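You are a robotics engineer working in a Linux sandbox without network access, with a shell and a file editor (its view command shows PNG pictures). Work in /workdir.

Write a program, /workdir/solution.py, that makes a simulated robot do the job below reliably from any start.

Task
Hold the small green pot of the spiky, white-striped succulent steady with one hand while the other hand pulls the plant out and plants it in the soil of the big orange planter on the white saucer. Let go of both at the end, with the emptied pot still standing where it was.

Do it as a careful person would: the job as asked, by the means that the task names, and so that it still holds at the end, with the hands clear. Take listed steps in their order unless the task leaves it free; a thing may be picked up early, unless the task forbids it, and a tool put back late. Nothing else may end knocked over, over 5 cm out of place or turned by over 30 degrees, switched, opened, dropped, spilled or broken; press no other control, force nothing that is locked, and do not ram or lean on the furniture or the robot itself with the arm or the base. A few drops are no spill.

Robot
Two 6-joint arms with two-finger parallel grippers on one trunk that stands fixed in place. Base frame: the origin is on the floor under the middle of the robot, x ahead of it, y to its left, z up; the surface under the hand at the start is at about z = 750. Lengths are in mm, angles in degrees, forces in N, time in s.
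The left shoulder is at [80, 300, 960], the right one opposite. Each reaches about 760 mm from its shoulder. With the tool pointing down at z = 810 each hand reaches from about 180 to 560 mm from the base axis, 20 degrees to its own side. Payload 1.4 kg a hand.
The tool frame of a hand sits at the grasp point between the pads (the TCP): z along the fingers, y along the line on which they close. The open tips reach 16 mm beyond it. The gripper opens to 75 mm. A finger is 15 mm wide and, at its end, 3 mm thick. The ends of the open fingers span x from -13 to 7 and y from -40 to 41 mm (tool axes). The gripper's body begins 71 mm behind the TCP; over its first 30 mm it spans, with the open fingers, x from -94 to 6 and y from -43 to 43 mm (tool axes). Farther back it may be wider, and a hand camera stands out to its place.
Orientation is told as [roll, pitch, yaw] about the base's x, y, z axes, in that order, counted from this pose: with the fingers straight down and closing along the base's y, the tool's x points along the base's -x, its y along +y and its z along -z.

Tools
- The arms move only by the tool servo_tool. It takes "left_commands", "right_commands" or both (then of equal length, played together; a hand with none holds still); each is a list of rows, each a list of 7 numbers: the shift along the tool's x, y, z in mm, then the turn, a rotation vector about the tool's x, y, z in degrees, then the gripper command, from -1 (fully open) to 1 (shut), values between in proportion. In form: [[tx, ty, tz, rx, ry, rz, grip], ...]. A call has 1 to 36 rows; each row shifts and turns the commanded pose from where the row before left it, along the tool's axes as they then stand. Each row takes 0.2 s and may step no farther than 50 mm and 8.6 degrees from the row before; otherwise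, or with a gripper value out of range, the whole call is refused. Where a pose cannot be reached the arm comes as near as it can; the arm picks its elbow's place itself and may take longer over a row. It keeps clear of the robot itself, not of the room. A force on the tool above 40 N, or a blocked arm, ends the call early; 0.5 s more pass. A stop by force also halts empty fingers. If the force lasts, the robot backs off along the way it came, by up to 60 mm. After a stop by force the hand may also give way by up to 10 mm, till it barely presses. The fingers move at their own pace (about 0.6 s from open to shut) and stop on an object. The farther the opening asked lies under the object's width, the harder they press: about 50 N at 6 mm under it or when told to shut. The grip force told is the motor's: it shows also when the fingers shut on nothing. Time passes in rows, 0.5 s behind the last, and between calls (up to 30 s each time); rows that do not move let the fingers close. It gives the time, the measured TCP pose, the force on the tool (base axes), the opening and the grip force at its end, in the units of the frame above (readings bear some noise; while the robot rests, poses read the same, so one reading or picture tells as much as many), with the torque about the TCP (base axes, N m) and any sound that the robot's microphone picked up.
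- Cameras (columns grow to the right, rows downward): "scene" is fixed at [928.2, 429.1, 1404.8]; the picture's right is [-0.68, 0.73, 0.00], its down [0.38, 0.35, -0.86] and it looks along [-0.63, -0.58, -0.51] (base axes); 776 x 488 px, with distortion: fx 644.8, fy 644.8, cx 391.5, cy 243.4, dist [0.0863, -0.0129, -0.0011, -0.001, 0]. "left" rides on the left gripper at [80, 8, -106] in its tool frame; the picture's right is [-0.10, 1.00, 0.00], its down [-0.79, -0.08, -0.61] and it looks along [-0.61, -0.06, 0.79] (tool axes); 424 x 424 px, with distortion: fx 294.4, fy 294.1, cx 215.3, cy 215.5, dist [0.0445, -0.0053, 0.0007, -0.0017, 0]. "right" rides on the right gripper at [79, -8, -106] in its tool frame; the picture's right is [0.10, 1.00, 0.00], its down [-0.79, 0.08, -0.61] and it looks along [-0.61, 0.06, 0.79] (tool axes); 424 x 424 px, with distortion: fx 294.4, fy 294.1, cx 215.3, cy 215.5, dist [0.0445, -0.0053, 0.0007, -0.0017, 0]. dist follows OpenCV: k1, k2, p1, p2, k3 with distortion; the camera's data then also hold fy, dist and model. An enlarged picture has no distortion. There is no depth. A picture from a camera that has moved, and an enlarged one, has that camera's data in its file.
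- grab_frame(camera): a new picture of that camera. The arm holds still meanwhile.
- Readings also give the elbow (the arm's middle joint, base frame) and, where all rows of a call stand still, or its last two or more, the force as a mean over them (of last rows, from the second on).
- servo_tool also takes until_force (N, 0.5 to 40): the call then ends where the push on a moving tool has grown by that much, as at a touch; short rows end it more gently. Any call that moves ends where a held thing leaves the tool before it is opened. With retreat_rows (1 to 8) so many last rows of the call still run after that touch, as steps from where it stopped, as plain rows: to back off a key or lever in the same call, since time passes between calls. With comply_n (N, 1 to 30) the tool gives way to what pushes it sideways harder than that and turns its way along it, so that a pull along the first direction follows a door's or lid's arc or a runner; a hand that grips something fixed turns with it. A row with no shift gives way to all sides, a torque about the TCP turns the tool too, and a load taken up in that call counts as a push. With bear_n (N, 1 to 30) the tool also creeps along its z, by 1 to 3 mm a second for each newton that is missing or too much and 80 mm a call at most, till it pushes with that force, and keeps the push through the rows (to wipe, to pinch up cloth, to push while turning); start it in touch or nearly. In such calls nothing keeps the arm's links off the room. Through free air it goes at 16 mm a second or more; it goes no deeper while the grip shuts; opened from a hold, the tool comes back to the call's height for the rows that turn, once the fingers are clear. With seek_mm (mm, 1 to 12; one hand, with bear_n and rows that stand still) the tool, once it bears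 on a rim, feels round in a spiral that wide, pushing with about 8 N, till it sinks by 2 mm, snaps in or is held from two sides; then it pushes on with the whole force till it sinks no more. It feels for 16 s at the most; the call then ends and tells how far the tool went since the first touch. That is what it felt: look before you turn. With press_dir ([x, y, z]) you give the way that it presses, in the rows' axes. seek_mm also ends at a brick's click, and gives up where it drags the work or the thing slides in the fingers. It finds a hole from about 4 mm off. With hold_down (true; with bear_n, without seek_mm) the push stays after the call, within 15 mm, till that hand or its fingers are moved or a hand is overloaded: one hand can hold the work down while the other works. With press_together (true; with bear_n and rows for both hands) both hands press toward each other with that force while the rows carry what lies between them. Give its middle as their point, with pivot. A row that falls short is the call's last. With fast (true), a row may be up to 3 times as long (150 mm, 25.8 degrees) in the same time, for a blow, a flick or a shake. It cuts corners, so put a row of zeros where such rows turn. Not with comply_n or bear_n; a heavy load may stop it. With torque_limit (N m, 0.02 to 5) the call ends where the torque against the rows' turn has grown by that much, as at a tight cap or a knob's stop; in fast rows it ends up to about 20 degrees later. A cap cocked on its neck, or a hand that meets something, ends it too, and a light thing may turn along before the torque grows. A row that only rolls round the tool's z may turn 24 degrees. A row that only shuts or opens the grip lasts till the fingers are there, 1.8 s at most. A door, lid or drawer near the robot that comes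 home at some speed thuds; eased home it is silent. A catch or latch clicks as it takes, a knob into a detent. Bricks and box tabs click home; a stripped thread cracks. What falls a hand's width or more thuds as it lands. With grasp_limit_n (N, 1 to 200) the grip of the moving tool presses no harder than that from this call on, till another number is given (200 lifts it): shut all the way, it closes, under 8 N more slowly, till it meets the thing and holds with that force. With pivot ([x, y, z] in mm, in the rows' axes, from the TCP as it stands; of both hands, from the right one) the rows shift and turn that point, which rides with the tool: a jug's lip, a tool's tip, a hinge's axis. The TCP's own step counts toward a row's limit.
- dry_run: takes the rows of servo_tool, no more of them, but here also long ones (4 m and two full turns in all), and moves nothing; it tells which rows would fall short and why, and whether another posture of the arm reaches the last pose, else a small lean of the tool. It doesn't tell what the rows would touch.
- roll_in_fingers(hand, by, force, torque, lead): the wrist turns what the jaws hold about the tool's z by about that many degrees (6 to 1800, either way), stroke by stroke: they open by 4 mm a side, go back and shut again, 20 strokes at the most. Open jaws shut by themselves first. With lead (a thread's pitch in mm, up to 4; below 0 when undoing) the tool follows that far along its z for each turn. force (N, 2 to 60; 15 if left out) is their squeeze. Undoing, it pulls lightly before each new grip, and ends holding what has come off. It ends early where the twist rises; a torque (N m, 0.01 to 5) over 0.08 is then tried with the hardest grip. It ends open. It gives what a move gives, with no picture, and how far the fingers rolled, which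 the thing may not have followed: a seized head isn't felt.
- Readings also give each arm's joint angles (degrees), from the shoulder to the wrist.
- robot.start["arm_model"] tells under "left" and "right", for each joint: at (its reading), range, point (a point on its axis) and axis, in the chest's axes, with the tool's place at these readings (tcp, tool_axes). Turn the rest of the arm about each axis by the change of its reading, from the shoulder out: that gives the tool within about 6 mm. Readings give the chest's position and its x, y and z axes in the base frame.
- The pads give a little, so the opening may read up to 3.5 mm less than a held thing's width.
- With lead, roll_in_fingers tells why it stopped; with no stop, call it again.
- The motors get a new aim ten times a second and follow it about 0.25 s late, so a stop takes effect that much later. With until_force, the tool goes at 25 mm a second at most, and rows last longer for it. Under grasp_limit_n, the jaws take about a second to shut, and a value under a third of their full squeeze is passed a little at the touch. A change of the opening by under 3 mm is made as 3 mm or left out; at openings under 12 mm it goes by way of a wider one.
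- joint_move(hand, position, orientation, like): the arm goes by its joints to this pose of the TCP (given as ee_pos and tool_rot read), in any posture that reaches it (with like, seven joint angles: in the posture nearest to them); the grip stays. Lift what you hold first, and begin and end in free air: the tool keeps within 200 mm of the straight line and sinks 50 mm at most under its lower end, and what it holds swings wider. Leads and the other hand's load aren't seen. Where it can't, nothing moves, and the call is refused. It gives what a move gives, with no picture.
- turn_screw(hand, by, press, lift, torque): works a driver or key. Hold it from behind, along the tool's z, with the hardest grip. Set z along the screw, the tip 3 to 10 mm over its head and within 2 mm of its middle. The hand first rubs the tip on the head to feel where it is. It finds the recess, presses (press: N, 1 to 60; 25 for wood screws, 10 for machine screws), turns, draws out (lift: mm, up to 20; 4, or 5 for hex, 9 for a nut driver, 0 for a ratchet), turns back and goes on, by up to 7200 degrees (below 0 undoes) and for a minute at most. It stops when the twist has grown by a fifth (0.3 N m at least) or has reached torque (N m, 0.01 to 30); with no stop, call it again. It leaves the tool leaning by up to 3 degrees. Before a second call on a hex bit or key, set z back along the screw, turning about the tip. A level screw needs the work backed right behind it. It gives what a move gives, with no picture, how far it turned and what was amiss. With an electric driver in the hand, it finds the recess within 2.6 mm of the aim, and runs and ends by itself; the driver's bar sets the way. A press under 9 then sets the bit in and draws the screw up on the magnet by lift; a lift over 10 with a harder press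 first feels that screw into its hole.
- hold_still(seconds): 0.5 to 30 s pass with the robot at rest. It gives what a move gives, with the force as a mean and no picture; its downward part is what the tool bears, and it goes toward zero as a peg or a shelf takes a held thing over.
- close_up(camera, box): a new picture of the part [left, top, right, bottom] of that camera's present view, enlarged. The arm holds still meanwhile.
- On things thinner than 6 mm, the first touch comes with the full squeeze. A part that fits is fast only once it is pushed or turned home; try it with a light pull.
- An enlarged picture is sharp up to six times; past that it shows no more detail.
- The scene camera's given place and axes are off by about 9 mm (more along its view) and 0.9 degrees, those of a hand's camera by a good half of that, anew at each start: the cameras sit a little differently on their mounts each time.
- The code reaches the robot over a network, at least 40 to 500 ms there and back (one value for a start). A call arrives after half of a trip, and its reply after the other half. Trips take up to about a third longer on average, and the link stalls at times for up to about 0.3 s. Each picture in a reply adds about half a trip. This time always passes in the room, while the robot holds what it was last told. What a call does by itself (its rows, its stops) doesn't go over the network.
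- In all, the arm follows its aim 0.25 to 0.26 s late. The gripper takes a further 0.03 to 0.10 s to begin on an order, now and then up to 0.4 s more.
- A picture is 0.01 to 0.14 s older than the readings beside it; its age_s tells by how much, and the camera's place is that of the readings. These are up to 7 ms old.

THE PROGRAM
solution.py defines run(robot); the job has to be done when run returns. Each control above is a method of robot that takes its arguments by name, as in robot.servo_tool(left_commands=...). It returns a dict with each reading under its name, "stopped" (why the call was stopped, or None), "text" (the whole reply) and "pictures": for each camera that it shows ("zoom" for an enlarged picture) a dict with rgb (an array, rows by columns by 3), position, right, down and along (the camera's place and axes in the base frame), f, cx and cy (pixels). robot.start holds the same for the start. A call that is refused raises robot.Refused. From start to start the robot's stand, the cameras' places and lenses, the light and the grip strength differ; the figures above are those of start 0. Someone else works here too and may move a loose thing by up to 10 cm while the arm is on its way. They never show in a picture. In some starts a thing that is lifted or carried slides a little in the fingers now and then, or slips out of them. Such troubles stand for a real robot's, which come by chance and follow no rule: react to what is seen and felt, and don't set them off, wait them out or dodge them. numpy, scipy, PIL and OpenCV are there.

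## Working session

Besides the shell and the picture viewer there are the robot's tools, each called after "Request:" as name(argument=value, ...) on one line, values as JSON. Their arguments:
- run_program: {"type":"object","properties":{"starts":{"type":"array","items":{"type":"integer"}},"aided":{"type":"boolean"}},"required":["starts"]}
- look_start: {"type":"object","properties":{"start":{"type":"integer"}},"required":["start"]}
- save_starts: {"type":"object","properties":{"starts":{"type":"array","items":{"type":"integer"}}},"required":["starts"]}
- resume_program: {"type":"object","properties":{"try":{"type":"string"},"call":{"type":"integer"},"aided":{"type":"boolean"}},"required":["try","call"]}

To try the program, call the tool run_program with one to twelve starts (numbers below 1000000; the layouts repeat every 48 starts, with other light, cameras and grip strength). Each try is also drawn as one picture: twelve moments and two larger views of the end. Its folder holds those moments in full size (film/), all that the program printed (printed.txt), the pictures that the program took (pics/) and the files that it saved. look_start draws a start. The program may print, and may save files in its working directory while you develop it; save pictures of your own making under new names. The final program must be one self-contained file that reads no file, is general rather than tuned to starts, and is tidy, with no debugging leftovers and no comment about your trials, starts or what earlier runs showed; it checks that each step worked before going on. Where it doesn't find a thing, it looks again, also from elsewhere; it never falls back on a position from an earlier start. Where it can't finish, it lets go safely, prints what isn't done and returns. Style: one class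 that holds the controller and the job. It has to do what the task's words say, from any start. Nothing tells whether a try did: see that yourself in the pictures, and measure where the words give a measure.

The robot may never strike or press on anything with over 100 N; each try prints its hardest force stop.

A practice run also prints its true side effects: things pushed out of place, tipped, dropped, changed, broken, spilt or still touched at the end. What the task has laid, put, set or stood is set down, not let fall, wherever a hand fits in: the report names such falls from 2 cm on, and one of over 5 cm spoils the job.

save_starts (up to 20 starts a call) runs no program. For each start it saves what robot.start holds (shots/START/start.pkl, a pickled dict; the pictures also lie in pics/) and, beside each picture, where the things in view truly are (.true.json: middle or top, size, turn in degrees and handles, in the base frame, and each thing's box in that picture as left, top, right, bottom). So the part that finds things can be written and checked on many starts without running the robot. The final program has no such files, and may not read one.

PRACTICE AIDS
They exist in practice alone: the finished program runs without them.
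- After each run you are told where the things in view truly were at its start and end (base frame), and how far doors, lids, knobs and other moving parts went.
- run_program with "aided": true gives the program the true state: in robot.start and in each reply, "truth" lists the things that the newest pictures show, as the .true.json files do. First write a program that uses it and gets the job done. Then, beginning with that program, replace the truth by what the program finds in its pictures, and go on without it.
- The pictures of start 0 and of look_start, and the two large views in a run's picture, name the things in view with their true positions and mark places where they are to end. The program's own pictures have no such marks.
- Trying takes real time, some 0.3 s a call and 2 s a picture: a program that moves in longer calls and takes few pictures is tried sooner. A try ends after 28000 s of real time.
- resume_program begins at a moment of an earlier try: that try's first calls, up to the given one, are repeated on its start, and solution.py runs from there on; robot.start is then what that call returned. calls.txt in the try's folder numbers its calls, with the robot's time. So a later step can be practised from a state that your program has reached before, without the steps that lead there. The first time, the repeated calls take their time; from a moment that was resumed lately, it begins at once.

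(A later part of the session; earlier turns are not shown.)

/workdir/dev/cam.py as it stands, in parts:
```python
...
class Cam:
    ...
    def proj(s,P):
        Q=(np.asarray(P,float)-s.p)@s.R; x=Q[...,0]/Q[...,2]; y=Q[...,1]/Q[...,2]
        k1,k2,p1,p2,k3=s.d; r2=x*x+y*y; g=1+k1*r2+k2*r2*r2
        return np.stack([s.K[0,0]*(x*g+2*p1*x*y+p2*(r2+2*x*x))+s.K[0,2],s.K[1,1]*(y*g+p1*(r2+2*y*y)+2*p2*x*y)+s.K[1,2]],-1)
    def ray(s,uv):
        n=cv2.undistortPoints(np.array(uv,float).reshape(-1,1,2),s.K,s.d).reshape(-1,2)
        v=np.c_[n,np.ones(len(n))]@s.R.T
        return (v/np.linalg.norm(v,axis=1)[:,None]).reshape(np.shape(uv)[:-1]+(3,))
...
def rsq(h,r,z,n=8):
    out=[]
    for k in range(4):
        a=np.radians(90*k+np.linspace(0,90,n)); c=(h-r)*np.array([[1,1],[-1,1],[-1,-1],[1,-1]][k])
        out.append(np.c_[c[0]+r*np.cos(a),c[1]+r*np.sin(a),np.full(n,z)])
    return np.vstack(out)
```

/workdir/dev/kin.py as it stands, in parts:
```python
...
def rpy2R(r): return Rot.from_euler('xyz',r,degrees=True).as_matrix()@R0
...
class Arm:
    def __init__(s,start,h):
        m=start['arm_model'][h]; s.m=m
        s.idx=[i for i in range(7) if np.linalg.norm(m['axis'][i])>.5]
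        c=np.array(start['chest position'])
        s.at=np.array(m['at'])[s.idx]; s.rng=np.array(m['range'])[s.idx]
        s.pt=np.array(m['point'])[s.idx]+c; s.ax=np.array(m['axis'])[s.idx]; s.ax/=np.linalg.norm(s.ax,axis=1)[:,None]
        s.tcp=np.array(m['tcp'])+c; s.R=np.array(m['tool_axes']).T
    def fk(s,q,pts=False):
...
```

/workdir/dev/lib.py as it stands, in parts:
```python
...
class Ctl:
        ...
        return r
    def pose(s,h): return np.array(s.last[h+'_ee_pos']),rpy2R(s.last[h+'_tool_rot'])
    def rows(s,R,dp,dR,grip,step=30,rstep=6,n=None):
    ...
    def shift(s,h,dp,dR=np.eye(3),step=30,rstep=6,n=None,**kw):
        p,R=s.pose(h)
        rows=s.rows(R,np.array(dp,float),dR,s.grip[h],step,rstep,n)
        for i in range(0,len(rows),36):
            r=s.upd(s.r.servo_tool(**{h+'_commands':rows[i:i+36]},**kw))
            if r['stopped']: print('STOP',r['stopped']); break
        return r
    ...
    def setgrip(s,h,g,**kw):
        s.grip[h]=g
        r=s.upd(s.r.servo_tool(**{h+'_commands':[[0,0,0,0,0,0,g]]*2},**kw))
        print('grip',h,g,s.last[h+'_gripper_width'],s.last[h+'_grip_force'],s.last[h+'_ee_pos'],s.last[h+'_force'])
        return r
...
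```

View /workdir/dev/a.png

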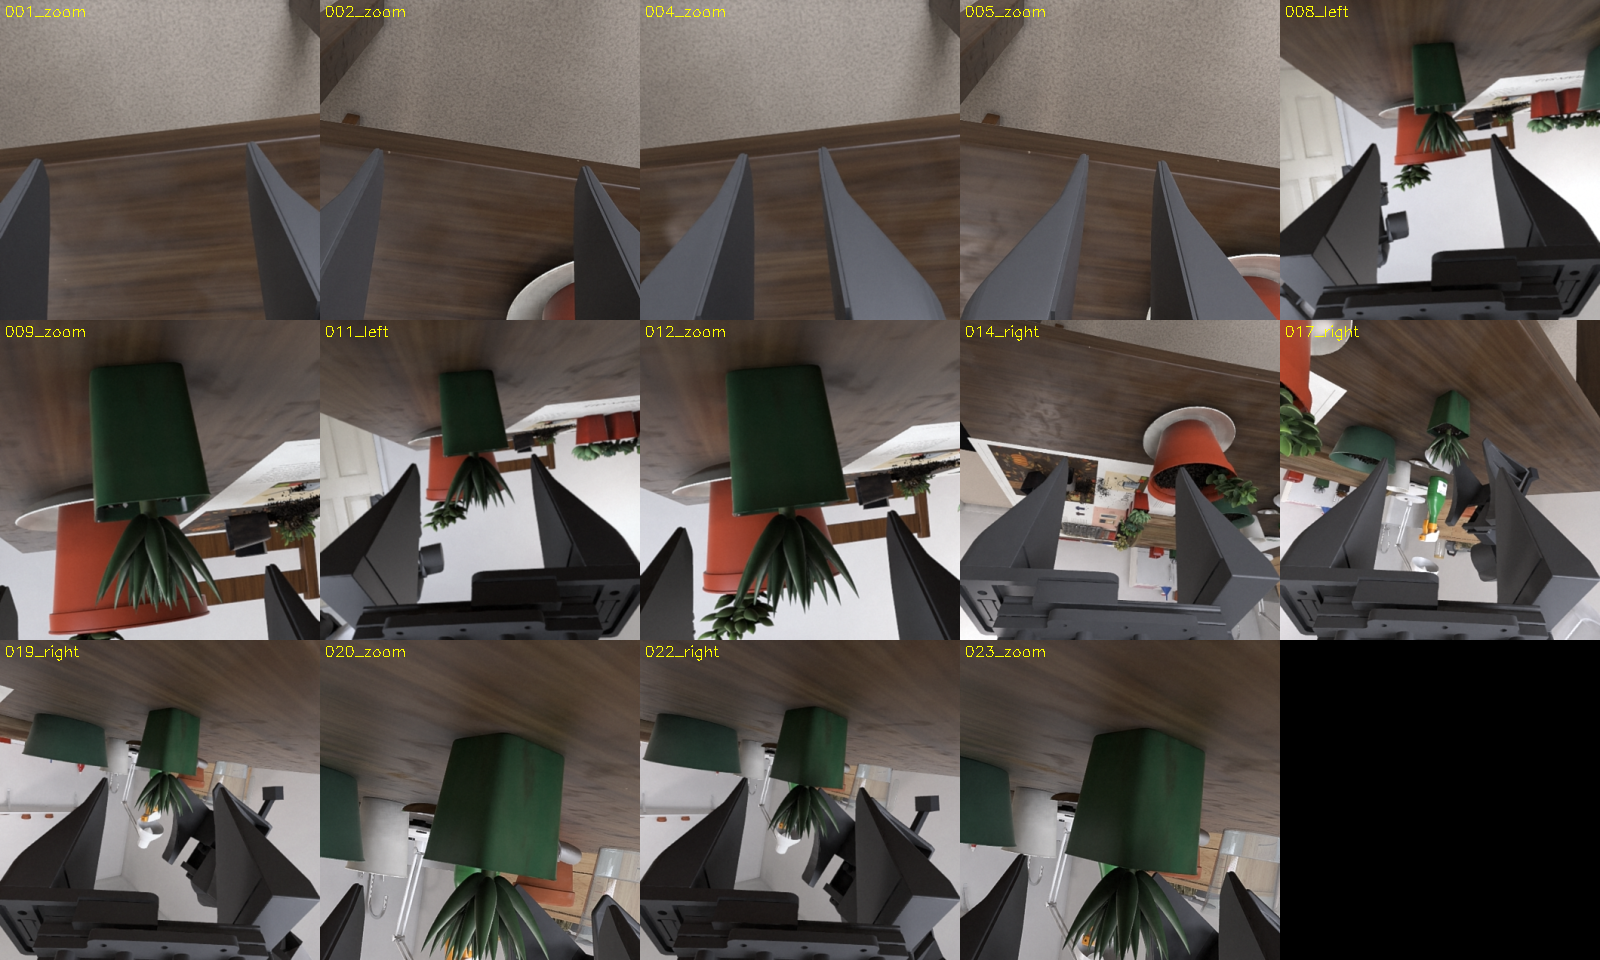

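```bash
cd /workdir/dev; cat > potfit.py <<'E'
from cam import *
from scipy.optimize import least_squares
from scipy.spatial import ConvexHull
from scipy.ndimage import map_coordinates
TOP,BOT,H,RAD=25.3,20.5,58.,6.5
def green(rgb):
    f=cv2.GaussianBlur(rgb.astype(np.float32),(0,0),0.8)
    return np.clip((f[...,1]-np.maximum(f[...,0],0.9*f[...,2]))/(f[...,1]+f[...,0]+12),-0.03,0.12)/0.15
def outline(cam,p,R,step=2.0,dims=None):
    """points of the outer wall's border, in pot axes, with their outward picture normals"""
    t,b,h,r=dims or (TOP,BOT,H,RAD)
    top,bot=rsq(t,r,h,5),rsq(b,r*b/t,0,5)
    V=np.vstack([top,bot]); uv=cam.proj(p+V@R.T)
    hull=ConvexHull(uv).vertices; mid=uv.mean(0)
    segs=[(a,b_,mid) for a,b_ in zip(hull,np.roll(hull,-1))]
    eye=R.T@(cam.p-p); n=len(top)
    have={frozenset(s[:2]) for s in segs}
    for i in range(n):
        j=(i+1)%n; nrm=np.cross(V[j]-V[i],V[i]-V[i+n])
        if nrm@(eye-V[i])>0.25*np.linalg.norm(nrm)*np.linalg.norm(eye-V[i]) and frozenset((i,j)) not in have: segs.append((i,j,uv[i+n]))
    P,N=[],[]
    for a,b_,inside in segs:
        d=uv[b_]-uv[a]; L=np.linalg.norm(d)
        if L<1e-6: continue
        nn=np.array([d[1],-d[0]])/L
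        if nn@(uv[a]-inside)<0: nn=-nn
        k=max(1,int(round(np.linalg.norm(V[a]-V[b_])/step)))
        for s in (np.arange(k)+.5)/k: P.append(V[a]+(V[b_]-V[a])*s); N.append(nn)
    return np.array(P),np.array(N)
def samp(g,uv): return map_coordinates(g,[uv[...,1],uv[...,0]],order=1,cval=np.nan)
def coarse(cam,g,p,R,reach=50,yaws=(0,),depths=(-30,-15,0,15,30)):
    best=(-9,)
    for yaw in yaws:
      Ry=R@Rot.from_euler('z',yaw,degrees=True).as_matrix()
      for dd in depths:
        c=p+R[:,2]*H/2; v=c-cam.p; D=np.linalg.norm(v); q=p+v/D*dd; k=cam.K[0,0]/(D+dd)
        P,N=outline(cam,q,Ry); uv=cam.proj(q+P@Ry.T); uc=cam.proj(q+R[:,2]*H/2)
        r=int(np.abs(uv-uc).max()+4*k)+2; T=np.zeros((2*r+1,2*r+1),np.float32)
        for o in (1,2,3):
            for sg in (-1,1):
                w=np.round(uv-uc+sg*o*k*N+r).astype(int); np.add.at(T,(w[:,1],w[:,0]),-sg/(3*len(P)))
        S=cv2.filter2D(g,-1,T,borderType=cv2.BORDER_REPLICATE)
        yy,xx=np.mgrid[:g.shape[0],:g.shape[1]]; S[np.hypot(xx-uc[0],yy-uc[1])>reach*k]=-9
        i=np.unravel_index(S.argmax(),S.shape)
        if S[i]>best[0]: best=(S[i],cam.p+cam.ray(np.array(i[::-1],float))*(D+dd)-R[:,2]*H/2,Ry)
    return best
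def refine(cam,g,p,R,Rprior,sig=(3,3,20),spans=(5,4,3,2,1.5,1.5),dims=None):
    for span in spans:
        P,N=outline(cam,p,R,1.5,dims); uv=cam.proj(p+P@R.T); k=cam.K[0,0]/np.linalg.norm(p-cam.p)
        w=max(2,int(round(1.0*k/.5))); m=int(span*k/.5)+w; t=np.arange(-m,m+1)*.5
        prof=samp(g,uv[:,None]+t[None,:,None]*N[:,None])
        seen=np.isfinite(prof).all(1); prof=np.nan_to_num(prof)
        C=np.cumsum(np.c_[np.zeros(len(P)),prof],1); i=np.arange(w,len(t)-w)
        step=((C[:,i]-C[:,i-w])-(C[:,i+w+1]-C[:,i+1]))/w
        j=(step*(1-.3*(t[i]/(span*k))**2)).argmax(1); a=step[np.arange(len(P)),j]
        ok=seen&(a>.2)&(j>0)&(j<len(i)-1)
        if ok.sum()<20: return None
        E=uv+t[i][j][:,None]*N; p0,R0=p,R
        def unpack(x):
            Rn=Rot.from_rotvec(x[3:],degrees=True).as_matrix()@R0
            return p0+x[:3]+(R0-Rn)[:,2]*H/2,Rn
        def res(x):
            q,Rn=unpack(x)
            e=((cam.proj(q+P[ok]@Rn.T)-E[ok])*N[ok]).sum(1)/k/(.2*span)
            e=np.sign(e)*np.sqrt(np.log1p(e*e))*np.sqrt(a[ok])
            return np.r_[e,Rot.from_matrix(Rn@Rprior.T).as_rotvec(degrees=True)/sig]
        p,R=unpack(least_squares(res,np.zeros(6),method='lm').x)
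    e=np.abs(((cam.proj(p+P@R.T)-E)*N).sum(1))/k
    inl=ok&(e<.6)
    return dict(p=p,R=R,score=inl.sum()/len(P),rms=np.sqrt(np.mean(e[inl]**2)),E=E,inl=inl,uv=cam.proj(p+P@R.T))
def draw(cam,f):
    im=cam.rgb[:,:,::-1].copy()
    if f:
        for u,e,i in zip(f['uv'],f['E'],f['inl']):
            cv2.circle(im,tuple(np.round(u).astype(int)),1,(0,255,255) if i else (0,0,255),-1)
    return im
E
cat > t4.py <<'E'
from potfit import *
import glob,time
np.set_printoptions(precision=1,suppress=True,linewidth=200)
ims=[]
for s in (0,1,2,3,4,5,7,9):
    for n in ('05_leftz','07_leftz','09_right','11_rightz','13_rightz'):
        d=pickle.load(open(f'../runs/007_start{s}/{n}.pkl','rb')); cam=Cam(d['pic'])
        T=json.load(open(f'../shots/{s}/pics/000_scene.true.json'))['things'][0]['centre']; p=np.array([T[0],T[1],750.])
        g=green(cam.rgb); t=time.time()
        sc,q,R=coarse(cam,g,p,np.eye(3)); f=refine(cam,g,q,R,np.eye(3))
        print(s,n,round(sc,2),f and (f['p']-p,Rot.from_matrix(f['R']).as_rotvec(degrees=True),round(float(f['score']),2),round(float(f['rms']),2)),round(time.time()-t,2))
        if s<4: ims.append(cv2.resize(draw(cam,f),(320,320),interpolation=cv2.INTER_AREA))
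cv2.imwrite('a.png',np.vstack([np.hstack(ims[i:i+5]) for i in range(0,20,5)]))
E
python3 t4.py | sed 's/array//g'
```

```text
0 05_leftz 0.63 (([  5.5, -10.4,  -3.1]), ([-0.3, -3.4, -0.3]), 0.73, 0.22) 0.74
0 07_leftz 0.67 (([ 4.1, -8.3, -1.2]), ([ 3.3, -4. ,  3.4]), 0.77, 0.17) 0.96
0 09_right 0.47 (([ 7.4, 21.2, -7.9]), ([2.1, 2.9, 4.3]), 0.5, 0.01) 0.65
0 11_rightz 0.64 (([ 3.6, 10.2,  1.3]), ([1. , 0.7, 5.1]), 0.78, 0.21) 0.67
0 13_rightz 0.64 (([5.2, 9.9, 0.8]), ([1.2, 0.8, 0.8]), 0.79, 0.23) 0.61
1 05_leftz 0.57 (([-2.7, -8. , -3.1]), ([-3. ,  3.5,  0.7]), 0.72, 0.19) 0.48
1 07_leftz 0.61 (([-2.4, -7. , -4.7]), ([-2.5,  3.9,  0.5]), 0.67, 0.2) 0.86
1 09_right 0.49 (([  9.7,  20.1, -12.3]), ([-1.5,  3.5,  4.3]), 0.47, 0.19) 0.61
1 11_rightz 0.68 (([ 4.9, 12.3,  0.5]), ([-1. ,  1.2, -2.3]), 0.88, 0.27) 0.63
1 13_rightz 0.72 (([ 7.6, 10.6,  1.7]), ([ 0.5,  0.2, -1.7]), 0.9, 0.24) 0.5
2 05_leftz 0.64 (([ 5.1, -6.9, -0.2]), ([-0.1, -1.5, -3.4]), 0.69, 0.25) 0.56
2 07_leftz 0.69 (([ 6.4, -7.4, -1.1]), ([-0. , -1.7, -0.1]), 0.83, 0.25) 0.92
2 09_right 0.48 (([ 24.4,   2.1, -37.7]), ([-4.9,  4.1,  3.2]), 0.55, 0.01) 0.56
2 11_rightz 0.55 (([ 25.5,  -0.5, -20.3]), ([-5.7,  3.1,  4.8]), 0.63, 0.2) 0.61
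2 13_rightz 0.62 (([ 25.8,   1.2, -17. ]), ([-3.9,  0.8, -1.9]), 0.64, 0.19) 0.62
3 05_leftz 0.62 (([-7.4, -6.7, -0.6]), ([-0.1,  1.6,  1.7]), 0.82, 0.27) 0.46
3 07_leftz 0.7 (([ -8. , -10.2,  -1.1]), ([-0.8,  1.8,  1.9]), 0.75, 0.21) 0.83
3 09_right 0.49 (([14.8, 25.2,  9.8]), ([ 3.8,  3. , -0.5]), 0.46, 0.01) 0.63
3 11_rightz 0.54 (([ 2.9, 16.9, 19.5]), ([ 4.6,  1. , -3.7]), 0.91, 0.2) 0.44
3 13_rightz 0.61 (([ 2.1, 16.9, 18.1]), ([ 4.8,  0.9, -4.1]), 0.92, 0.18) 0.44
4 05_leftz 0.46 (([-7. , -5.4, -6.3]), ([0.2, 6.2, 1.7]), 0.83, 0.25) 0.77
4 07_leftz 0.46 (([-3.7, -0.6, -7.4]), ([4.4, 5.8, 2.8]), 0.91, 0.25) 0.61
4 09_right 0.6 (([16.6, 23.1, -6.5]), ([-0.4,  0.9,  2.5]), 0.65, 0.01) 0.6
4 11_rightz 0.57 (([ 8.4, 13.5,  6. ]), ([-0.6, -0.7, -1.6]), 0.92, 0.18) 0.54
4 13_rightz 0.63 (([ 7.5, 14.7,  6.4]), ([ 0.1, -1.1, -1.1]), 0.9, 0.16) 0.5
5 05_leftz 0.57 (([  4. , -17.2,   8. ]), ([-2.5, -3.6, -0.7]), 0.71, 0.17) 0.64
5 07_leftz 0.63 (([  1.9, -16.6,   9.2]), ([-0.4, -3.7,  0.4]), 0.93, 0.14) 0.58
5 09_right 0.49 (([-0.7, 19.3,  9.8]), ([4.2, 1.8, 7.1]), 0.42, 0.01) 0.77
5 11_rightz 0.65 (([-4.5,  5.9, 12.1]), ([ 2. , -0.5, -0.3]), 0.91, 0.25) 0.76
5 13_rightz 0.72 (([-3.3,  3.7, 10.8]), ([ 2.6, -0.8,  0.2]), 0.95, 0.21) 0.59
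7 05_leftz 0.69 (([ 2.6,  4.3, -4.3]), ([ 1.6, -2.5,  0.3]), 0.73, 0.23) 0.7
7 07_leftz 0.79 (([ 1.8,  0.7, -2.4]), ([ 1.6, -1.9,  1.3]), 0.95, 0.29) 0.66
7 09_right 0.44 (([ -2. , -22.2, -35.1]), ([0.4, 3.9, 1.1]), 0.53, 0.01) 0.66
7 11_rightz 0.49 (([  5.6, -17.2, -30.7]), ([ -4.9,   6.8, -17. ]), 0.54, 0.23) 0.65
7 13_rightz 0.39 (([ 10.7, -17. , -26.5]), ([-2.3,  6.1, -5.1]), 0.61, 0.2) 0.63
9 05_leftz 0.59 (([ -1. ,  -3.2, -12.5]), ([1.7, 3.7, 1.4]), 0.75, 0.26) 0.59
9 07_leftz 0.65 (([  1.2,  -6.5, -11.8]), ([1.2, 3.6, 1.4]), 0.69, 0.2) 0.76
9 09_right 0.51 (([ 7. , 18.7,  2.8]), ([0.1, 0.2, 3.2]), 0.46, 0.01) 0.62
9 11_rightz 0.56 (([-4.1,  9.5,  9.9]), ([-0.6, -1.4, -0.8]), 0.85, 0.25) 1.09
9 13_rightz 0.56 (([-4.3, 10. ,  9.3]), ([ 0.2, -2. , -1.2]), 0.81, 0.21) 0.58
```

View /workdir/dev/a.png

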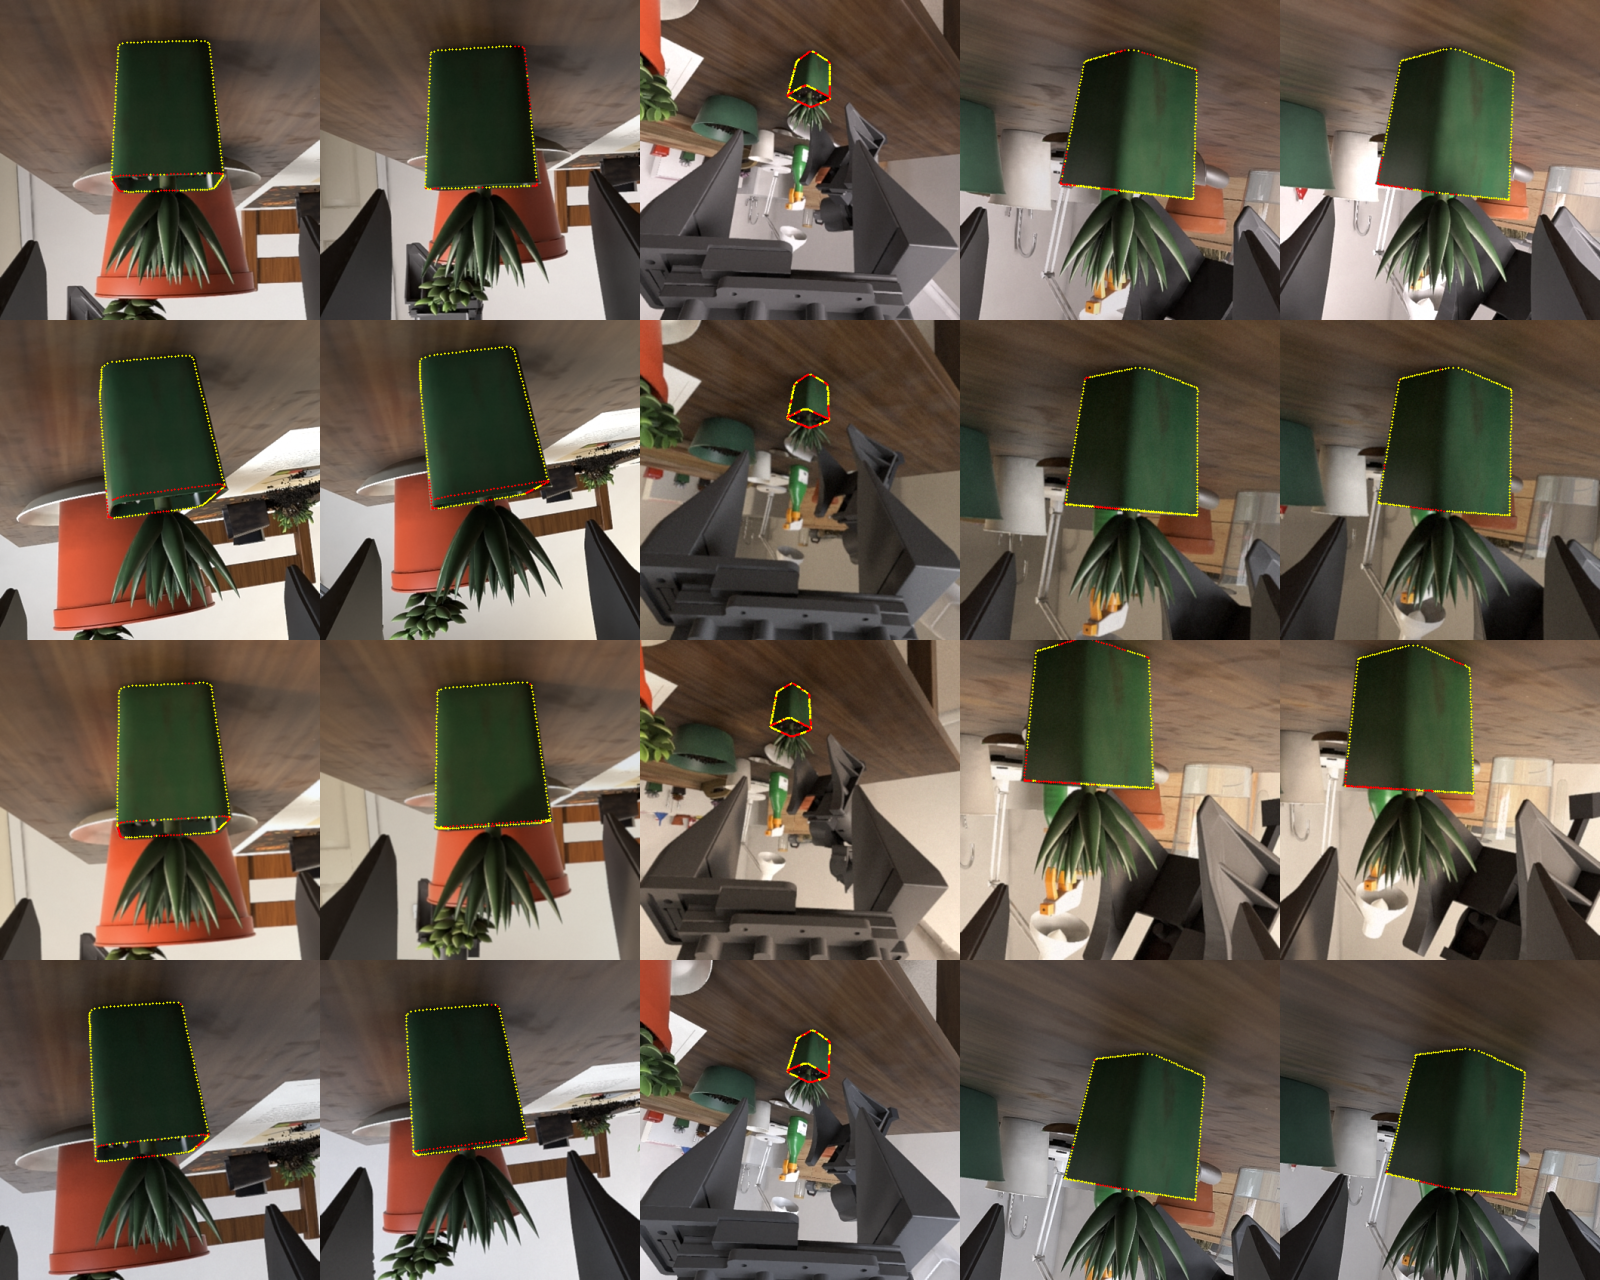

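```bash
cd /workdir/dev; cat > t5.py <<'E'
from potfit import *
from kin import rpy2R
np.set_printoptions(precision=1,suppress=True,linewidth=200)
ims=[]
def tips(a,b):
    A,B=[cv2.GaussianBlur(np.log(x.astype(np.float32)+10),(0,0),1.0) for x in (a,b)]
    D=A-B; D-=np.median(D.reshape(-1,3),0)
    d=np.linalg.norm(D,axis=2)+2*np.abs(D[...,0]-D[...,2])
    m=cv2.morphologyEx((d>0.22).astype(np.uint8),cv2.MORPH_OPEN,np.ones((3,3)))
    return m,d
for s in (0,1,2,3,4,5,7,9):
    for h,(n1,n2) in (('left',('00_leftz','02_leftz')),('right',('01_rightz','03_rightz'))):
        d=pickle.load(open(f'../runs/007_start{s}/{n1}.pkl','rb')); e=pickle.load(open(f'../runs/007_start{s}/{n2}.pkl','rb'))
        cam=Cam(d['pic']); m,dd=tips(d['pic']['rgb'],e['pic']['rgb'])
        p=np.array(d['state'][h+'_ee_pos']); R=rpy2R(d['state'][h+'_tool_rot'])
        im=np.repeat(np.clip(dd*300,0,255).astype(np.uint8)[...,None],3,2)
        for y in (-38.5,38.5):
            u=cam.proj(p+R@[7,y,16]); cv2.circle(im,tuple(u.astype(int)),3,(0,0,255),-1)
        ims.append(im[100:330,:400+24])
        print(s,h,d['state'][h+'_gripper_width'],e['state'][h+'_gripper_width'],R.T@(cam.p-p))
cv2.imwrite('a.png',np.vstack([np.hstack(ims[i:i+4]) for i in range(0,16,4)]))
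E
python3 t5.py | sed 's/array//g'
```

```text
0 left 75.0 26.0 [  80.4    7.7 -106.3]
0 right 75.0 26.0 [  79.5   -7.6 -106.8]
1 left 75.0 26.5 [  79.7    7.5 -106.6]
1 right 75.0 26.2 [  79.9   -7.8 -106.9]
2 left 75.0 26.4 [  78.9    7.7 -106.5]
2 right 75.0 26.2 [  79.2   -8.4 -106.6]
3 left 75.0 25.8 [  80.1    7.5 -106.6]
3 right 75.0 26.0 [  79.7   -7.8 -107.1]
4 left 75.0 26.3 [  79.     7.1 -106.5]
4 right 75.0 26.4 [  79.9   -7.9 -107.1]
5 left 75.0 26.5 [  80.1    7.9 -106.5]
5 right 75.0 26.5 [  79.4   -7.2 -107. ]
7 left 74.9 26.2 [  79.1    8.6 -106.6]
7 right 74.9 26.4 [  79.1   -8.2 -106.9]
9 left 74.9 26.1 [  79.8    7.4 -106.3]
9 right 74.9 26.5 [  79.9   -8.1 -106.8]
```

View /workdir/dev/a.png

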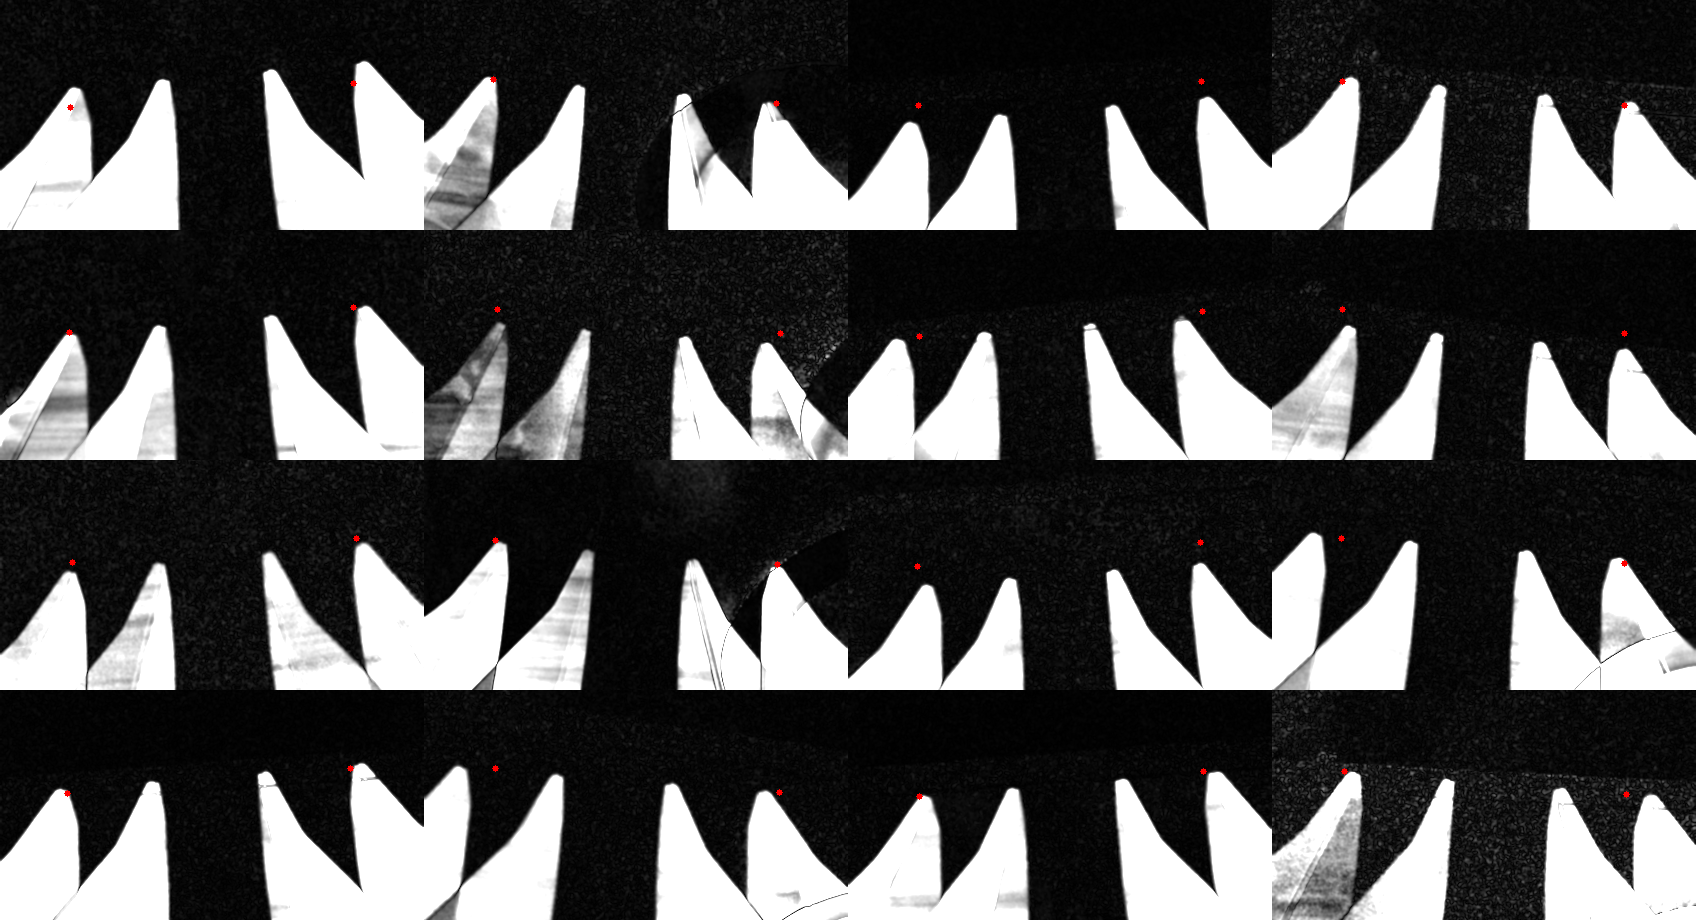

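```bash
cd /workdir/dev; cat > core.py <<'E'
import cv2
import numpy as np
from scipy.ndimage import map_coordinates
from scipy.optimize import least_squares
from scipy.signal import find_peaks
from scipy.spatial import ConvexHull
from scipy.spatial.transform import Rotation

UP = np.array([0.0, 0.0, 1.0])
FINGERS_DOWN = np.diag([-1.0, 1.0, -1.0])
HANDS = ("left", "right")
TABLE_Z = 750.0
POT_TOP, POT_FOOT, POT_HEIGHT, POT_CORNER = 25.3, 20.5, 58.0, 6.5


class Trouble(Exception):
    pass


def turn(degrees):
    return Rotation.from_rotvec(degrees, degrees=True).as_matrix()


def turn_of(matrix):
    return Rotation.from_matrix(matrix).as_rotvec(degrees=True)


def unit(v):
    return v / np.linalg.norm(v)


def ahead(heading):
    return turn(heading * UP)[:, 0]


def aim(heading, pitch):
    return turn(heading * UP) @ turn([0, pitch - 90, 0]) @ FINGERS_DOWN


def lean_of(axis):
    pivot = np.cross(UP, axis)
    sine = np.linalg.norm(pivot)
    return turn(pivot / max(sine, 1e-9) * np.degrees(np.arctan2(sine, axis[2])))


def yaw_of(axes):
    return turn_of(lean_of(axes[:, 2]).T @ axes)[2]


def rounded_square(half, radius, z, n=5):
    angle = np.radians(90 * np.arange(4)[:, None] + np.linspace(0, 90, n)).ravel()
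    corner = np.repeat([[1, 1], [-1, 1], [-1, -1], [1, -1]], n, axis=0) * (half - radius)
    return np.c_[corner + radius * np.c_[np.cos(angle), np.sin(angle)], np.full(4 * n, z)]


def sample(image, uv):
    if image.ndim == 3:
        return np.stack([sample(image[..., c], uv) for c in range(image.shape[2])], -1)
    return map_coordinates(image, [uv[..., 1], uv[..., 0]], order=1, cval=np.nan)


class View:
    def __init__(self, picture, shift=0.0):
        self.rgb = picture["rgb"]
        self.eye = np.array(picture["position"], float) + shift
        self.axes = Rotation.from_matrix(np.array([picture[k] for k in ("right", "down", "along")]).T).as_matrix()
        self.f = picture["f"]
        self.lens = np.array([[self.f, 0, picture["cx"]], [0, picture.get("fy", self.f), picture["cy"]], [0, 0, 1]])
        self.dist = np.array(picture.get("dist", np.zeros(5)), float)
        self.size = np.array(self.rgb.shape[1::-1])
        self.smooth = cv2.GaussianBlur(self.rgb.astype(np.float32), (0, 0), 0.8)

    def project(self, points):
        q = (np.asarray(points, float) - self.eye) @ self.axes
        x, y = q[..., 0] / q[..., 2], q[..., 1] / q[..., 2]
        k1, k2, p1, p2, k3 = self.dist
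        r2 = np.minimum(x * x + y * y, 4.0)
        gain = 1 + r2 * (k1 + r2 * (k2 + r2 * k3))
        bent = np.stack([x * gain + 2 * p1 * x * y + p2 * (r2 + 2 * x * x),
                         y * gain + 2 * p2 * x * y + p1 * (r2 + 2 * y * y)], -1)
        return bent * self.lens.diagonal()[:2] + self.lens[:2, 2]

    def ray(self, uv):
        x, y = cv2.undistortPoints(np.array(uv, float).reshape(1, 1, 2), self.lens, self.dist).ravel()
        return unit(self.axes @ [x, y, 1])

    def scale(self, point):
        return self.f / max((point - self.eye) @ self.axes[:, 2], 1.0)

    def box(self, point, half):
        k = min(half * self.scale(point), self.size.min() / 2)
        middle = np.clip(self.project(point), k, self.size - k)
        return [int(v) for v in (*(middle - k), *(middle + k))]

    def green(self):
        r, g, b = np.moveaxis(self.smooth, 2, 0)
        return np.clip((g - np.maximum(r, 0.9 * b)) / (g + r + 12), -0.03, 0.12) / 0.15


class Taper:
    """An upright tapered vessel, found in a picture by its outline."""

    def __init__(self, top, foot, colour):
        self.corners = np.vstack([top, foot])
        self.height = top[0, 2]
        self.grain = self.height / 40
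        self.colour = colour

    def outline(self, view, foot, axes):
        corners, n = self.corners, len(self.corners) // 2
        uv = view.project(foot + corners @ axes.T)
        hull = ConvexHull(uv).vertices
        edges = {frozenset(e): (*e, uv.mean(0)) for e in zip(hull, np.roll(hull, -1))}
        eye = axes.T @ (view.eye - foot)
        for i in range(n):
            j = (i + 1) % n
            if unit(np.cross(corners[j] - corners[i], corners[i] - corners[i + n])) @ unit(eye - corners[i]) > 0.25:
                edges.setdefault(frozenset((i, j)), (i, j, uv[i + n]))
        points, normals = [], []
        for a, b, inside in edges.values():
            normal = unit((uv[b] - uv[a])[::-1] * [1, -1])
            count = max(1, round(np.linalg.norm(corners[b] - corners[a]) / self.grain))
            points.append(corners[a] + np.outer((np.arange(count) + 0.5) / count, corners[b] - corners[a]))
            normals.append(np.tile(normal * np.sign(normal @ (uv[a] - inside)), (count, 1)))
        return np.vstack(points), np.vstack(normals)

    def search(self, view, foot, axes, reach, yaws=(0,), depths=(-30, -15, 0, 15, 30)):
        colour = self.colour(view)
        half = axes[:, 2] * self.height / 2
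        sight = foot + half - view.eye
        rows, columns = np.mgrid[:colour.shape[0], :colour.shape[1]]
        best = (-np.inf, foot, axes)
        for yaw in yaws:
            turned = axes @ turn(yaw * UP)
            for depth in depths:
                middle = view.eye + sight + unit(sight) * depth
                k, centre = view.scale(middle), view.project(middle)
                points, normals = self.outline(view, middle - half, turned)
                uv = view.project(middle - half + points @ turned.T) - centre
                r = int(np.abs(uv).max() + 3 * self.grain * k) + 2
                stencil = np.zeros((2 * r + 1, 2 * r + 1), np.float32)
                for out in (-2.1, -1.4, -0.7, 0.7, 1.4, 2.1):
                    at = np.round(uv + out * self.grain * k * normals + r).astype(int)
                    np.add.at(stencil, (at[:, 1], at[:, 0]), -np.sign(out) / (3 * len(uv)))
                score = cv2.filter2D(colour, -1, stencil, borderType=cv2.BORDER_REPLICATE)
                score[np.hypot(columns - centre[0], rows - centre[1]) > reach * k] = -1
                row, column = np.unravel_index(score.argmax(), score.shape)
                if score[row, column] > best[0]:
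                    found = view.eye + view.ray([column, row]) * (np.linalg.norm(sight) + depth)
                    best = (score[row, column], found - half, turned)
        return best

    def fit(self, view, foot, axes, usual, give, spans=(3.5, 3, 2, 1.5, 1, 1)):
        colour = self.colour(view)
        for span in spans:
            points, normals = self.outline(view, foot, axes)
            uv = view.project(foot + points @ axes.T)
            k = view.scale(foot) * self.grain
            wide = max(3, round(1.5 * k))
            steps = np.arange(-int(2 * span * k) - wide - 1, int(2 * span * k) + wide + 2) / 2
            track = uv[:, None] + steps[:, None] * normals[:, None]
            tint, rgb = sample(colour, track), np.nan_to_num(sample(view.smooth, track))
            total = np.cumsum(np.pad(np.nan_to_num(tint), ((0, 0), (1, 0))), 1)
            i = np.arange(wide, len(steps) - wide)
            drop = (total[:, i] - total[:, i - wide] - total[:, i + wide + 1] + total[:, i + 1]) / wide
            sharp = np.linalg.norm(rgb[:, i + 2] - rgb[:, i - 2], axis=2)
            j = (drop * np.sqrt(sharp) * (1 - 0.3 * (steps[i] / (span * k)) ** 2)).argmax(1)
            strength = drop[np.arange(len(j)), j]
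            good = np.isfinite(tint).all(1) & (strength > 0.15) & (j > 0) & (j < len(i) - 1)
            if good.sum() < 20:
                return 0.0, foot, axes
            edge = uv + steps[i][j][:, None] * normals

            def moved(x):
                turned = turn(x[3:]) @ axes
                return foot + x[:3] + (axes - turned)[:, 2] * self.height / 2, turned

            def misses(at, turned):
                return ((view.project(at + points @ turned.T) - edge) * normals).sum(1) / k

            def cost(x):
                at, turned = moved(x)
                e = misses(at, turned)[good] / (0.25 * span)
                return np.r_[np.sign(e) * np.sqrt(np.log1p(e * e) * strength[good]), turn_of(turned @ usual.T) / give]

            foot, axes = moved(least_squares(cost, np.zeros(6), method="lm", max_nfev=100).x)
        inl = good & (np.abs(misses(foot, axes)) < max(0.45, 0.8 / k))
        self.debug = (view.project(foot + points @ axes.T), inl)
        return np.mean(inl), foot, axes


POT = Taper(rounded_square(POT_TOP, POT_CORNER, POT_HEIGHT),
            rounded_square(POT_FOOT, POT_CORNER * POT_FOOT / POT_TOP, 0), View.green)


class Arm:
    def __init__(self, start, hand):
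        model, chest = start["arm_model"][hand], np.array(start["chest position"])
        self.used = [i for i, axis in enumerate(model["axis"]) if np.any(axis)]
        self.rest = np.array(model["at"])[self.used]
        self.limits = np.array(model["range"])[self.used]
        self.points = np.array(model["point"])[self.used] + chest
        self.pivots = np.array(model["axis"])[self.used]
        self.tcp = np.array(model["tcp"]) + chest
        self.tool = np.array(model["tool_axes"]).T

    def forward(self, angles):
        at, axes = self.tcp, self.tool
        for point, matrix in zip(self.points[::-1], turn(self.pivots * (angles - self.rest)[:, None])[::-1]):
            at, axes = point + matrix @ (at - point), matrix @ axes
        return at, axes

    def reaches(self, at, axes, elbow=35):
        def miss(angles):
            p, r = self.forward(angles)
            return np.r_[p - at, 3 * turn_of(r @ axes.T)]
        low, high = self.limits[:, 0] + 4, self.limits[:, 1] - 4
        low[2] = elbow
        return np.linalg.norm(least_squares(miss, self.rest, bounds=(low, high), max_nfev=40).fun) < 1

    def bearing(self, point):
        return np.degrees(np.arctan2(*(point - self.points[0])[1::-1]))


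class Base:
    def __init__(self, robot):
        self.robot = robot
        self.now = dict(robot.start)
        self.command = {h: self.pose(h) for h in HANDS}
        self.grip = {h: -1.0 for h in HANDS}
        self.mount = {h: np.zeros(3) for h in HANDS}
        self.lean = {h: np.eye(3) for h in HANDS}
        self.arm = {h: Arm(robot.start, h) for h in HANDS} if 'arm_model' in robot.start else None
        self.frame = {}

    def log(self, *a):
        pass

    def note(self, *a):
        pass

    def pose(self, hand):
        tilt = Rotation.from_euler("xyz", self.now[hand + "_tool_rot"], degrees=True).as_matrix()
        return np.array(self.now[hand + "_ee_pos"]), tilt @ FINGERS_DOWN

    def width(self, hand):
        return self.now[hand + "_gripper_width"]

    def force(self, hand):
        return np.array(self.now[hand + "_force"])

    def play(self, hand, rows, **options):
        for i in range(0, len(rows), 36):
            self.now.update(self.robot.servo_tool(**{hand + "_commands": rows[i:i + 36]}, **options))
            if self.now["stopped"]:
                self.log('stopped', self.now["stopped"])
                self.command[hand] = self.pose(hand)
                return False
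        return True

    def follow(self, hand, poses, step=25.0, **options):
        at, axes = self.command[hand]
        rows = []
        for goal, goal_axes in poses:
            swing = turn_of(axes.T @ goal_axes)
            count = int(max(np.linalg.norm(goal - at) / step, np.linalg.norm(swing) / 6)) + 1
            for _ in range(count):
                rows.append([*map(float, axes.T @ (goal - at) / count), *map(float, swing / count), self.grip[hand]])
                axes = axes @ turn(swing / count)
            at = goal
        self.command[hand] = (at, axes)
        return self.play(hand, rows, **options)

    def move(self, hand, at, axes, step=25.0, **options):
        return self.follow(hand, [(at, axes)], step, **options)

    def shift(self, hand, by, step=25.0, **options):
        at, axes = self.command[hand]
        return self.move(hand, at + by, axes, step, **options)

    def settle(self, hand, at, axes, within=1.0, step=10.0):
        for _ in range(6):
            p, r = self.pose(hand)
            swing = turn_of(axes @ r.T)
            if np.linalg.norm(at - p) < within and np.linalg.norm(swing) < 1:
                break
            self.move(hand, self.command[hand][0] + 0.8 * (at - p), turn(0.8 * swing) @ self.command[hand][1], step)
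        self.log('settle', hand, _, self.pose(hand)[0] - at, self.force(hand))

    def jaws(self, hand, opening, **options):
        self.grip[hand] = float(1 - opening / 37.5)
        self.play(hand, [[0, 0, 0, 0, 0, 0, self.grip[hand]]], **options)
        return self.width(hand)

    def look(self, camera, box=None):
        if box is None:
            picture = self.robot.grab_frame(camera=camera)["pictures"][camera]
        else:
            picture = self.robot.close_up(camera=camera, box=box)["pictures"]["zoom"]
        view = View(picture, self.pose(camera)[1] @ self.mount[camera] if camera in HANDS else 0.0)
        self.note(camera, view)
        return view

    def find_fingers(self, hand):
        views, tips = [], []
        at, axes = self.pose(hand)
        for opening in (26, 75):
            half = self.jaws(hand, opening) / 2 + 1.0
            views.append(self.look(hand, [85, 70, 345, 330]))
            tips += [[6, -half, 16], [6, half, 16]]
        tips = at + np.array(sorted(tips, key=lambda t: t[1])) @ axes.T
        change = np.log(views[0].smooth + 10) - np.log(views[1].smooth + 10)
        change -= np.median(change, axis=(0, 1))
        change = np.linalg.norm(change, axis=2) + 2 * np.abs(change[..., 0] - change[..., 2])
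        mask = cv2.morphologyEx(np.uint8(change > 0.2), cv2.MORPH_OPEN, np.ones((3, 3)))
        _, labels, stats, _ = cv2.connectedComponentsWithStats(mask)
        mask = (labels > 0) & (stats[labels, cv2.CC_STAT_AREA] > 1500)
        skyline = np.where(mask.any(0), mask.argmax(0), len(mask))
        peaks = find_peaks(-skyline, prominence=25, distance=40)[0]
        if len(peaks) != 4:
            return False
        seen = []
        for u in peaks:
            near = np.arange(max(u - 12, 0), min(u + 13, len(skyline)))
            seen.append([np.average(near, weights=np.maximum(skyline[u] + 4 - skyline[near], 0)), skyline[u]])
        fit = least_squares(lambda t: (views[1].project(tips - axes @ t) - seen).ravel(), np.zeros(3))
        self.log('fingers', hand, fit.x, fit.fun)
        self.mount[hand] = fit.x
        return True
E
cat > dbg.py <<'E'
import pickle, numpy as np, cv2, re
import core
from core import *
np.set_printoptions(precision=1,suppress=True,linewidth=200)
class Debug:
    n=0
    def log(s,*a):
        with open('log.txt','a') as f: print(f"[{s.now.get('time',0):.0f}]",*[f'{x:.2f}' if isinstance(x,(float,np.floating)) else x for x in a],file=f)
    def note(s,camera,view):
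        pickle.dump(dict(camera=camera,rgb=view.rgb,eye=view.eye,axes=view.axes,lens=view.lens,dist=view.dist,now={k:v for k,v in s.now.items() if k not in('pictures','text','arm_model')},lean=dict(s.lean)),open(f'v{s.n:02d}_{camera}.pkl','wb')); s.n+=1
    def mark(s,view,shape):
        im=view.rgb[:,:,::-1].copy()
        for u,i in zip(*shape.debug): cv2.circle(im,tuple(np.round(u).astype(int)),1,(0,255,255) if i else (0,0,255),-1)
        cv2.imwrite(f'm{s.n-1:02d}.png',im)
    def true(s,*names):
        T={t['name']:t for t in s.now.get('truth') or []}
        for n in names:
            t=T.get(n)
            if t: s.log('   TRUE',n[-10:],t['centre'],'yaw',t['yaw'],'tilt',t['tilt'],t['foot_top_z'])
        return T
    def peek(s,P,half=120):
        if 'scene' not in s.frame: s.frame['scene']=s.look('scene')
        r=s.robot.close_up(camera='scene',box=s.frame['scene'].box(np.array(P,float),half)); s.now['truth']=r.get('truth')
def loadview(f):
    d=pickle.load(open(f,'rb')); K=d['lens']
    v=View(dict(rgb=d['rgb'],position=d['eye'],right=d['axes'][:,0],down=d['axes'][:,1],along=d['axes'][:,2],f=K[0,0],fy=K[1,1],cx=K[0,2],cy=K[1,2],dist=d['dist'])); v.now=d['now']; v.lean=d['lean']; return v
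POTN,PLN,PTN,JN,SN='zebra haworthia nursery pot','zebra haworthia','terracotta-coloured planter','jade crassula','white saucer'
E
cat > exp1.py <<'E'
from dbg import *
class X(Debug,Base):
    def see_pot(s,hand,foot,yaw,reach=45,give=(3,3,10)):
        tcp=s.pose(hand)[0]; L=s.lean[hand]
        app=tcp+L@(foot-tcp); axes=L@turn(yaw*UP)
        full=s.look(hand); v=s.look(hand,full.box(app+40*UP,55+reach*.6))
        _,f,a=POT.search(v,app,axes,reach,depths=np.linspace(-reach,reach,5)*.7)
        sc,f,a=POT.fit(v,f,a,axes,np.array(give)); s.mark(v,POT)
        L=s.lean[hand]=lean_of(a[:,2]); foot=tcp+L.T@(f-tcp)
        s.log('pot',hand,sc,foot,'lean',turn_of(L),'yaw',yaw_of(a),'tcp-foot',tcp-foot)
        return foot,yaw_of(a)
    def hold(s,foot,LP=32,LZ=42,LB=12):
        hl=-88 if foot[0]<580 else -78; yaw=0
        for back,reach in ((110,45),(50,15),(20,8),(0,0)):
            R=aim(hl,LP); g=foot+LZ*UP-LB*ahead(hl)-R[:,2]*back
            s.move('left',g,s.lean['left']@R); s.settle('left',g,s.lean['left']@R,3 if back>30 else 1)
            if reach: foot,yaw=s.see_pot('left',foot,yaw,reach)
        s.log('left width',s.jaws('left',0,grasp_limit_n=15),s.now['left_grip_force'],s.force('left'))
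    def approach(s,foot,RP=27,RZ=72,RB=0):
        h=s.arm['right'].bearing(foot); yaw=0
        s.follow('right',[(np.array([400,-300,1020.]),aim(0,65)),(foot+180*UP-ahead(h)*170,aim(h,40))])
        for back,up,reach in ((110,15,45),(55,8,15),(25,3,8),(0,0,0)):
            R=aim(h,RP); g=foot+(RZ+up)*UP-(RB+back)*ahead(h)
            s.move('right',g,s.lean['right']@R); s.settle('right',g,s.lean['right']@R,3 if back>30 else 1)
            if reach: foot,yaw=s.see_pot('right',foot,yaw,reach)
        return foot,h
def run(robot):
    s=X(robot); T=s.true(POTN); foot=np.array(T[POTN]['centre']); foot[2]=750
    for h in HANDS: s.log(s.find_fingers(h))
    s.hold(foot); s.peek(foot+50*UP); s.true(POTN,PLN)
    f,h=s.approach(foot); s.peek(foot+50*UP); s.look('right'); s.look('left'); s.true(POTN,PLN)
    s.log('right width',s.jaws('right',0,grasp_limit_n=10),s.now['right_grip_force'],s.force('right'))
    s.peek(foot+50*UP); s.look('right'); s.look('left'); s.true(POTN,PLN)
    for i in range(8):
        s.shift('right',10*UP,5); s.log('pull',s.pose('right')[0]-f,s.force('right'),s.width('right'),'L',s.pose('left')[0],s.force('left'),s.width('left')); s.true(POTN,PLN)
    s.peek(foot+80*UP,150); s.look('right'); s.look('left')
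E
cd ..; cat > solution.py <<'E'
import sys; sys.path.insert(0,'/workdir/dev')
from exp1 import run
E
```

```text
(no output)
```

Request:
run_program(starts=[5], aided=true)

```text
start 5: the program ran to its end; ended at 66 s after 71 calls; force stops 0; side effects: pot spare is still touched; haworthia is still touched; picture: runs/008_start5/film.png
truly, at the start (base frame, mm): zebra haworthia nursery pot middle [560.0, 100.0, 779.0], turned -90.0 degrees; zebra haworthia middle [560.0, 98.0, 806.0], turned -90.0 degrees; terracotta-coloured planter middle [565.0, -149.0, 815.0], turned -90.0 degrees; jade crassula middle [522.0, -101.0, 841.0], turned -90.0 degrees; white saucer middle [560.0, -150.0, 761.0], turned -90.0 degrees; metal scoop middle [745.0, 300.0, 771.0], turned 82.0 degrees; spoon middle [822.0, 300.0, 759.0], turned -84.0 degrees
truly, at the end (base frame, mm): zebra haworthia nursery pot middle [614.0, 141.0, 788.0], turned -84.0 degrees; zebra haworthia middle [611.0, 137.0, 815.0], turned -86.0 degrees; metal scoop middle [745.0, 300.0, 771.0], turned 82.0 degrees; potting mix tub middle [825.0, 85.0, 785.0], turned -90.0 degrees; jade crassula middle [522.0, -101.0, 841.0], turned -90.0 degrees; spoon middle [822.0, 300.0, 759.0], turned -84.0 degrees; terracotta-coloured planter middle [565.0, -149.0, 815.0], turned -90.0 degrees; white saucer middle [560.0, -150.0, 761.0], turned -90.0 degrees; gravel cup middle [915.0, 230.0, 793.0], turned -90.0 degrees; green echeveria middle [855.0, -181.0, 801.0], turned -89.0 degrees; green echeveria nursery pot middle [859.0, -179.0, 779.0], turned -89.0 degrees
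```

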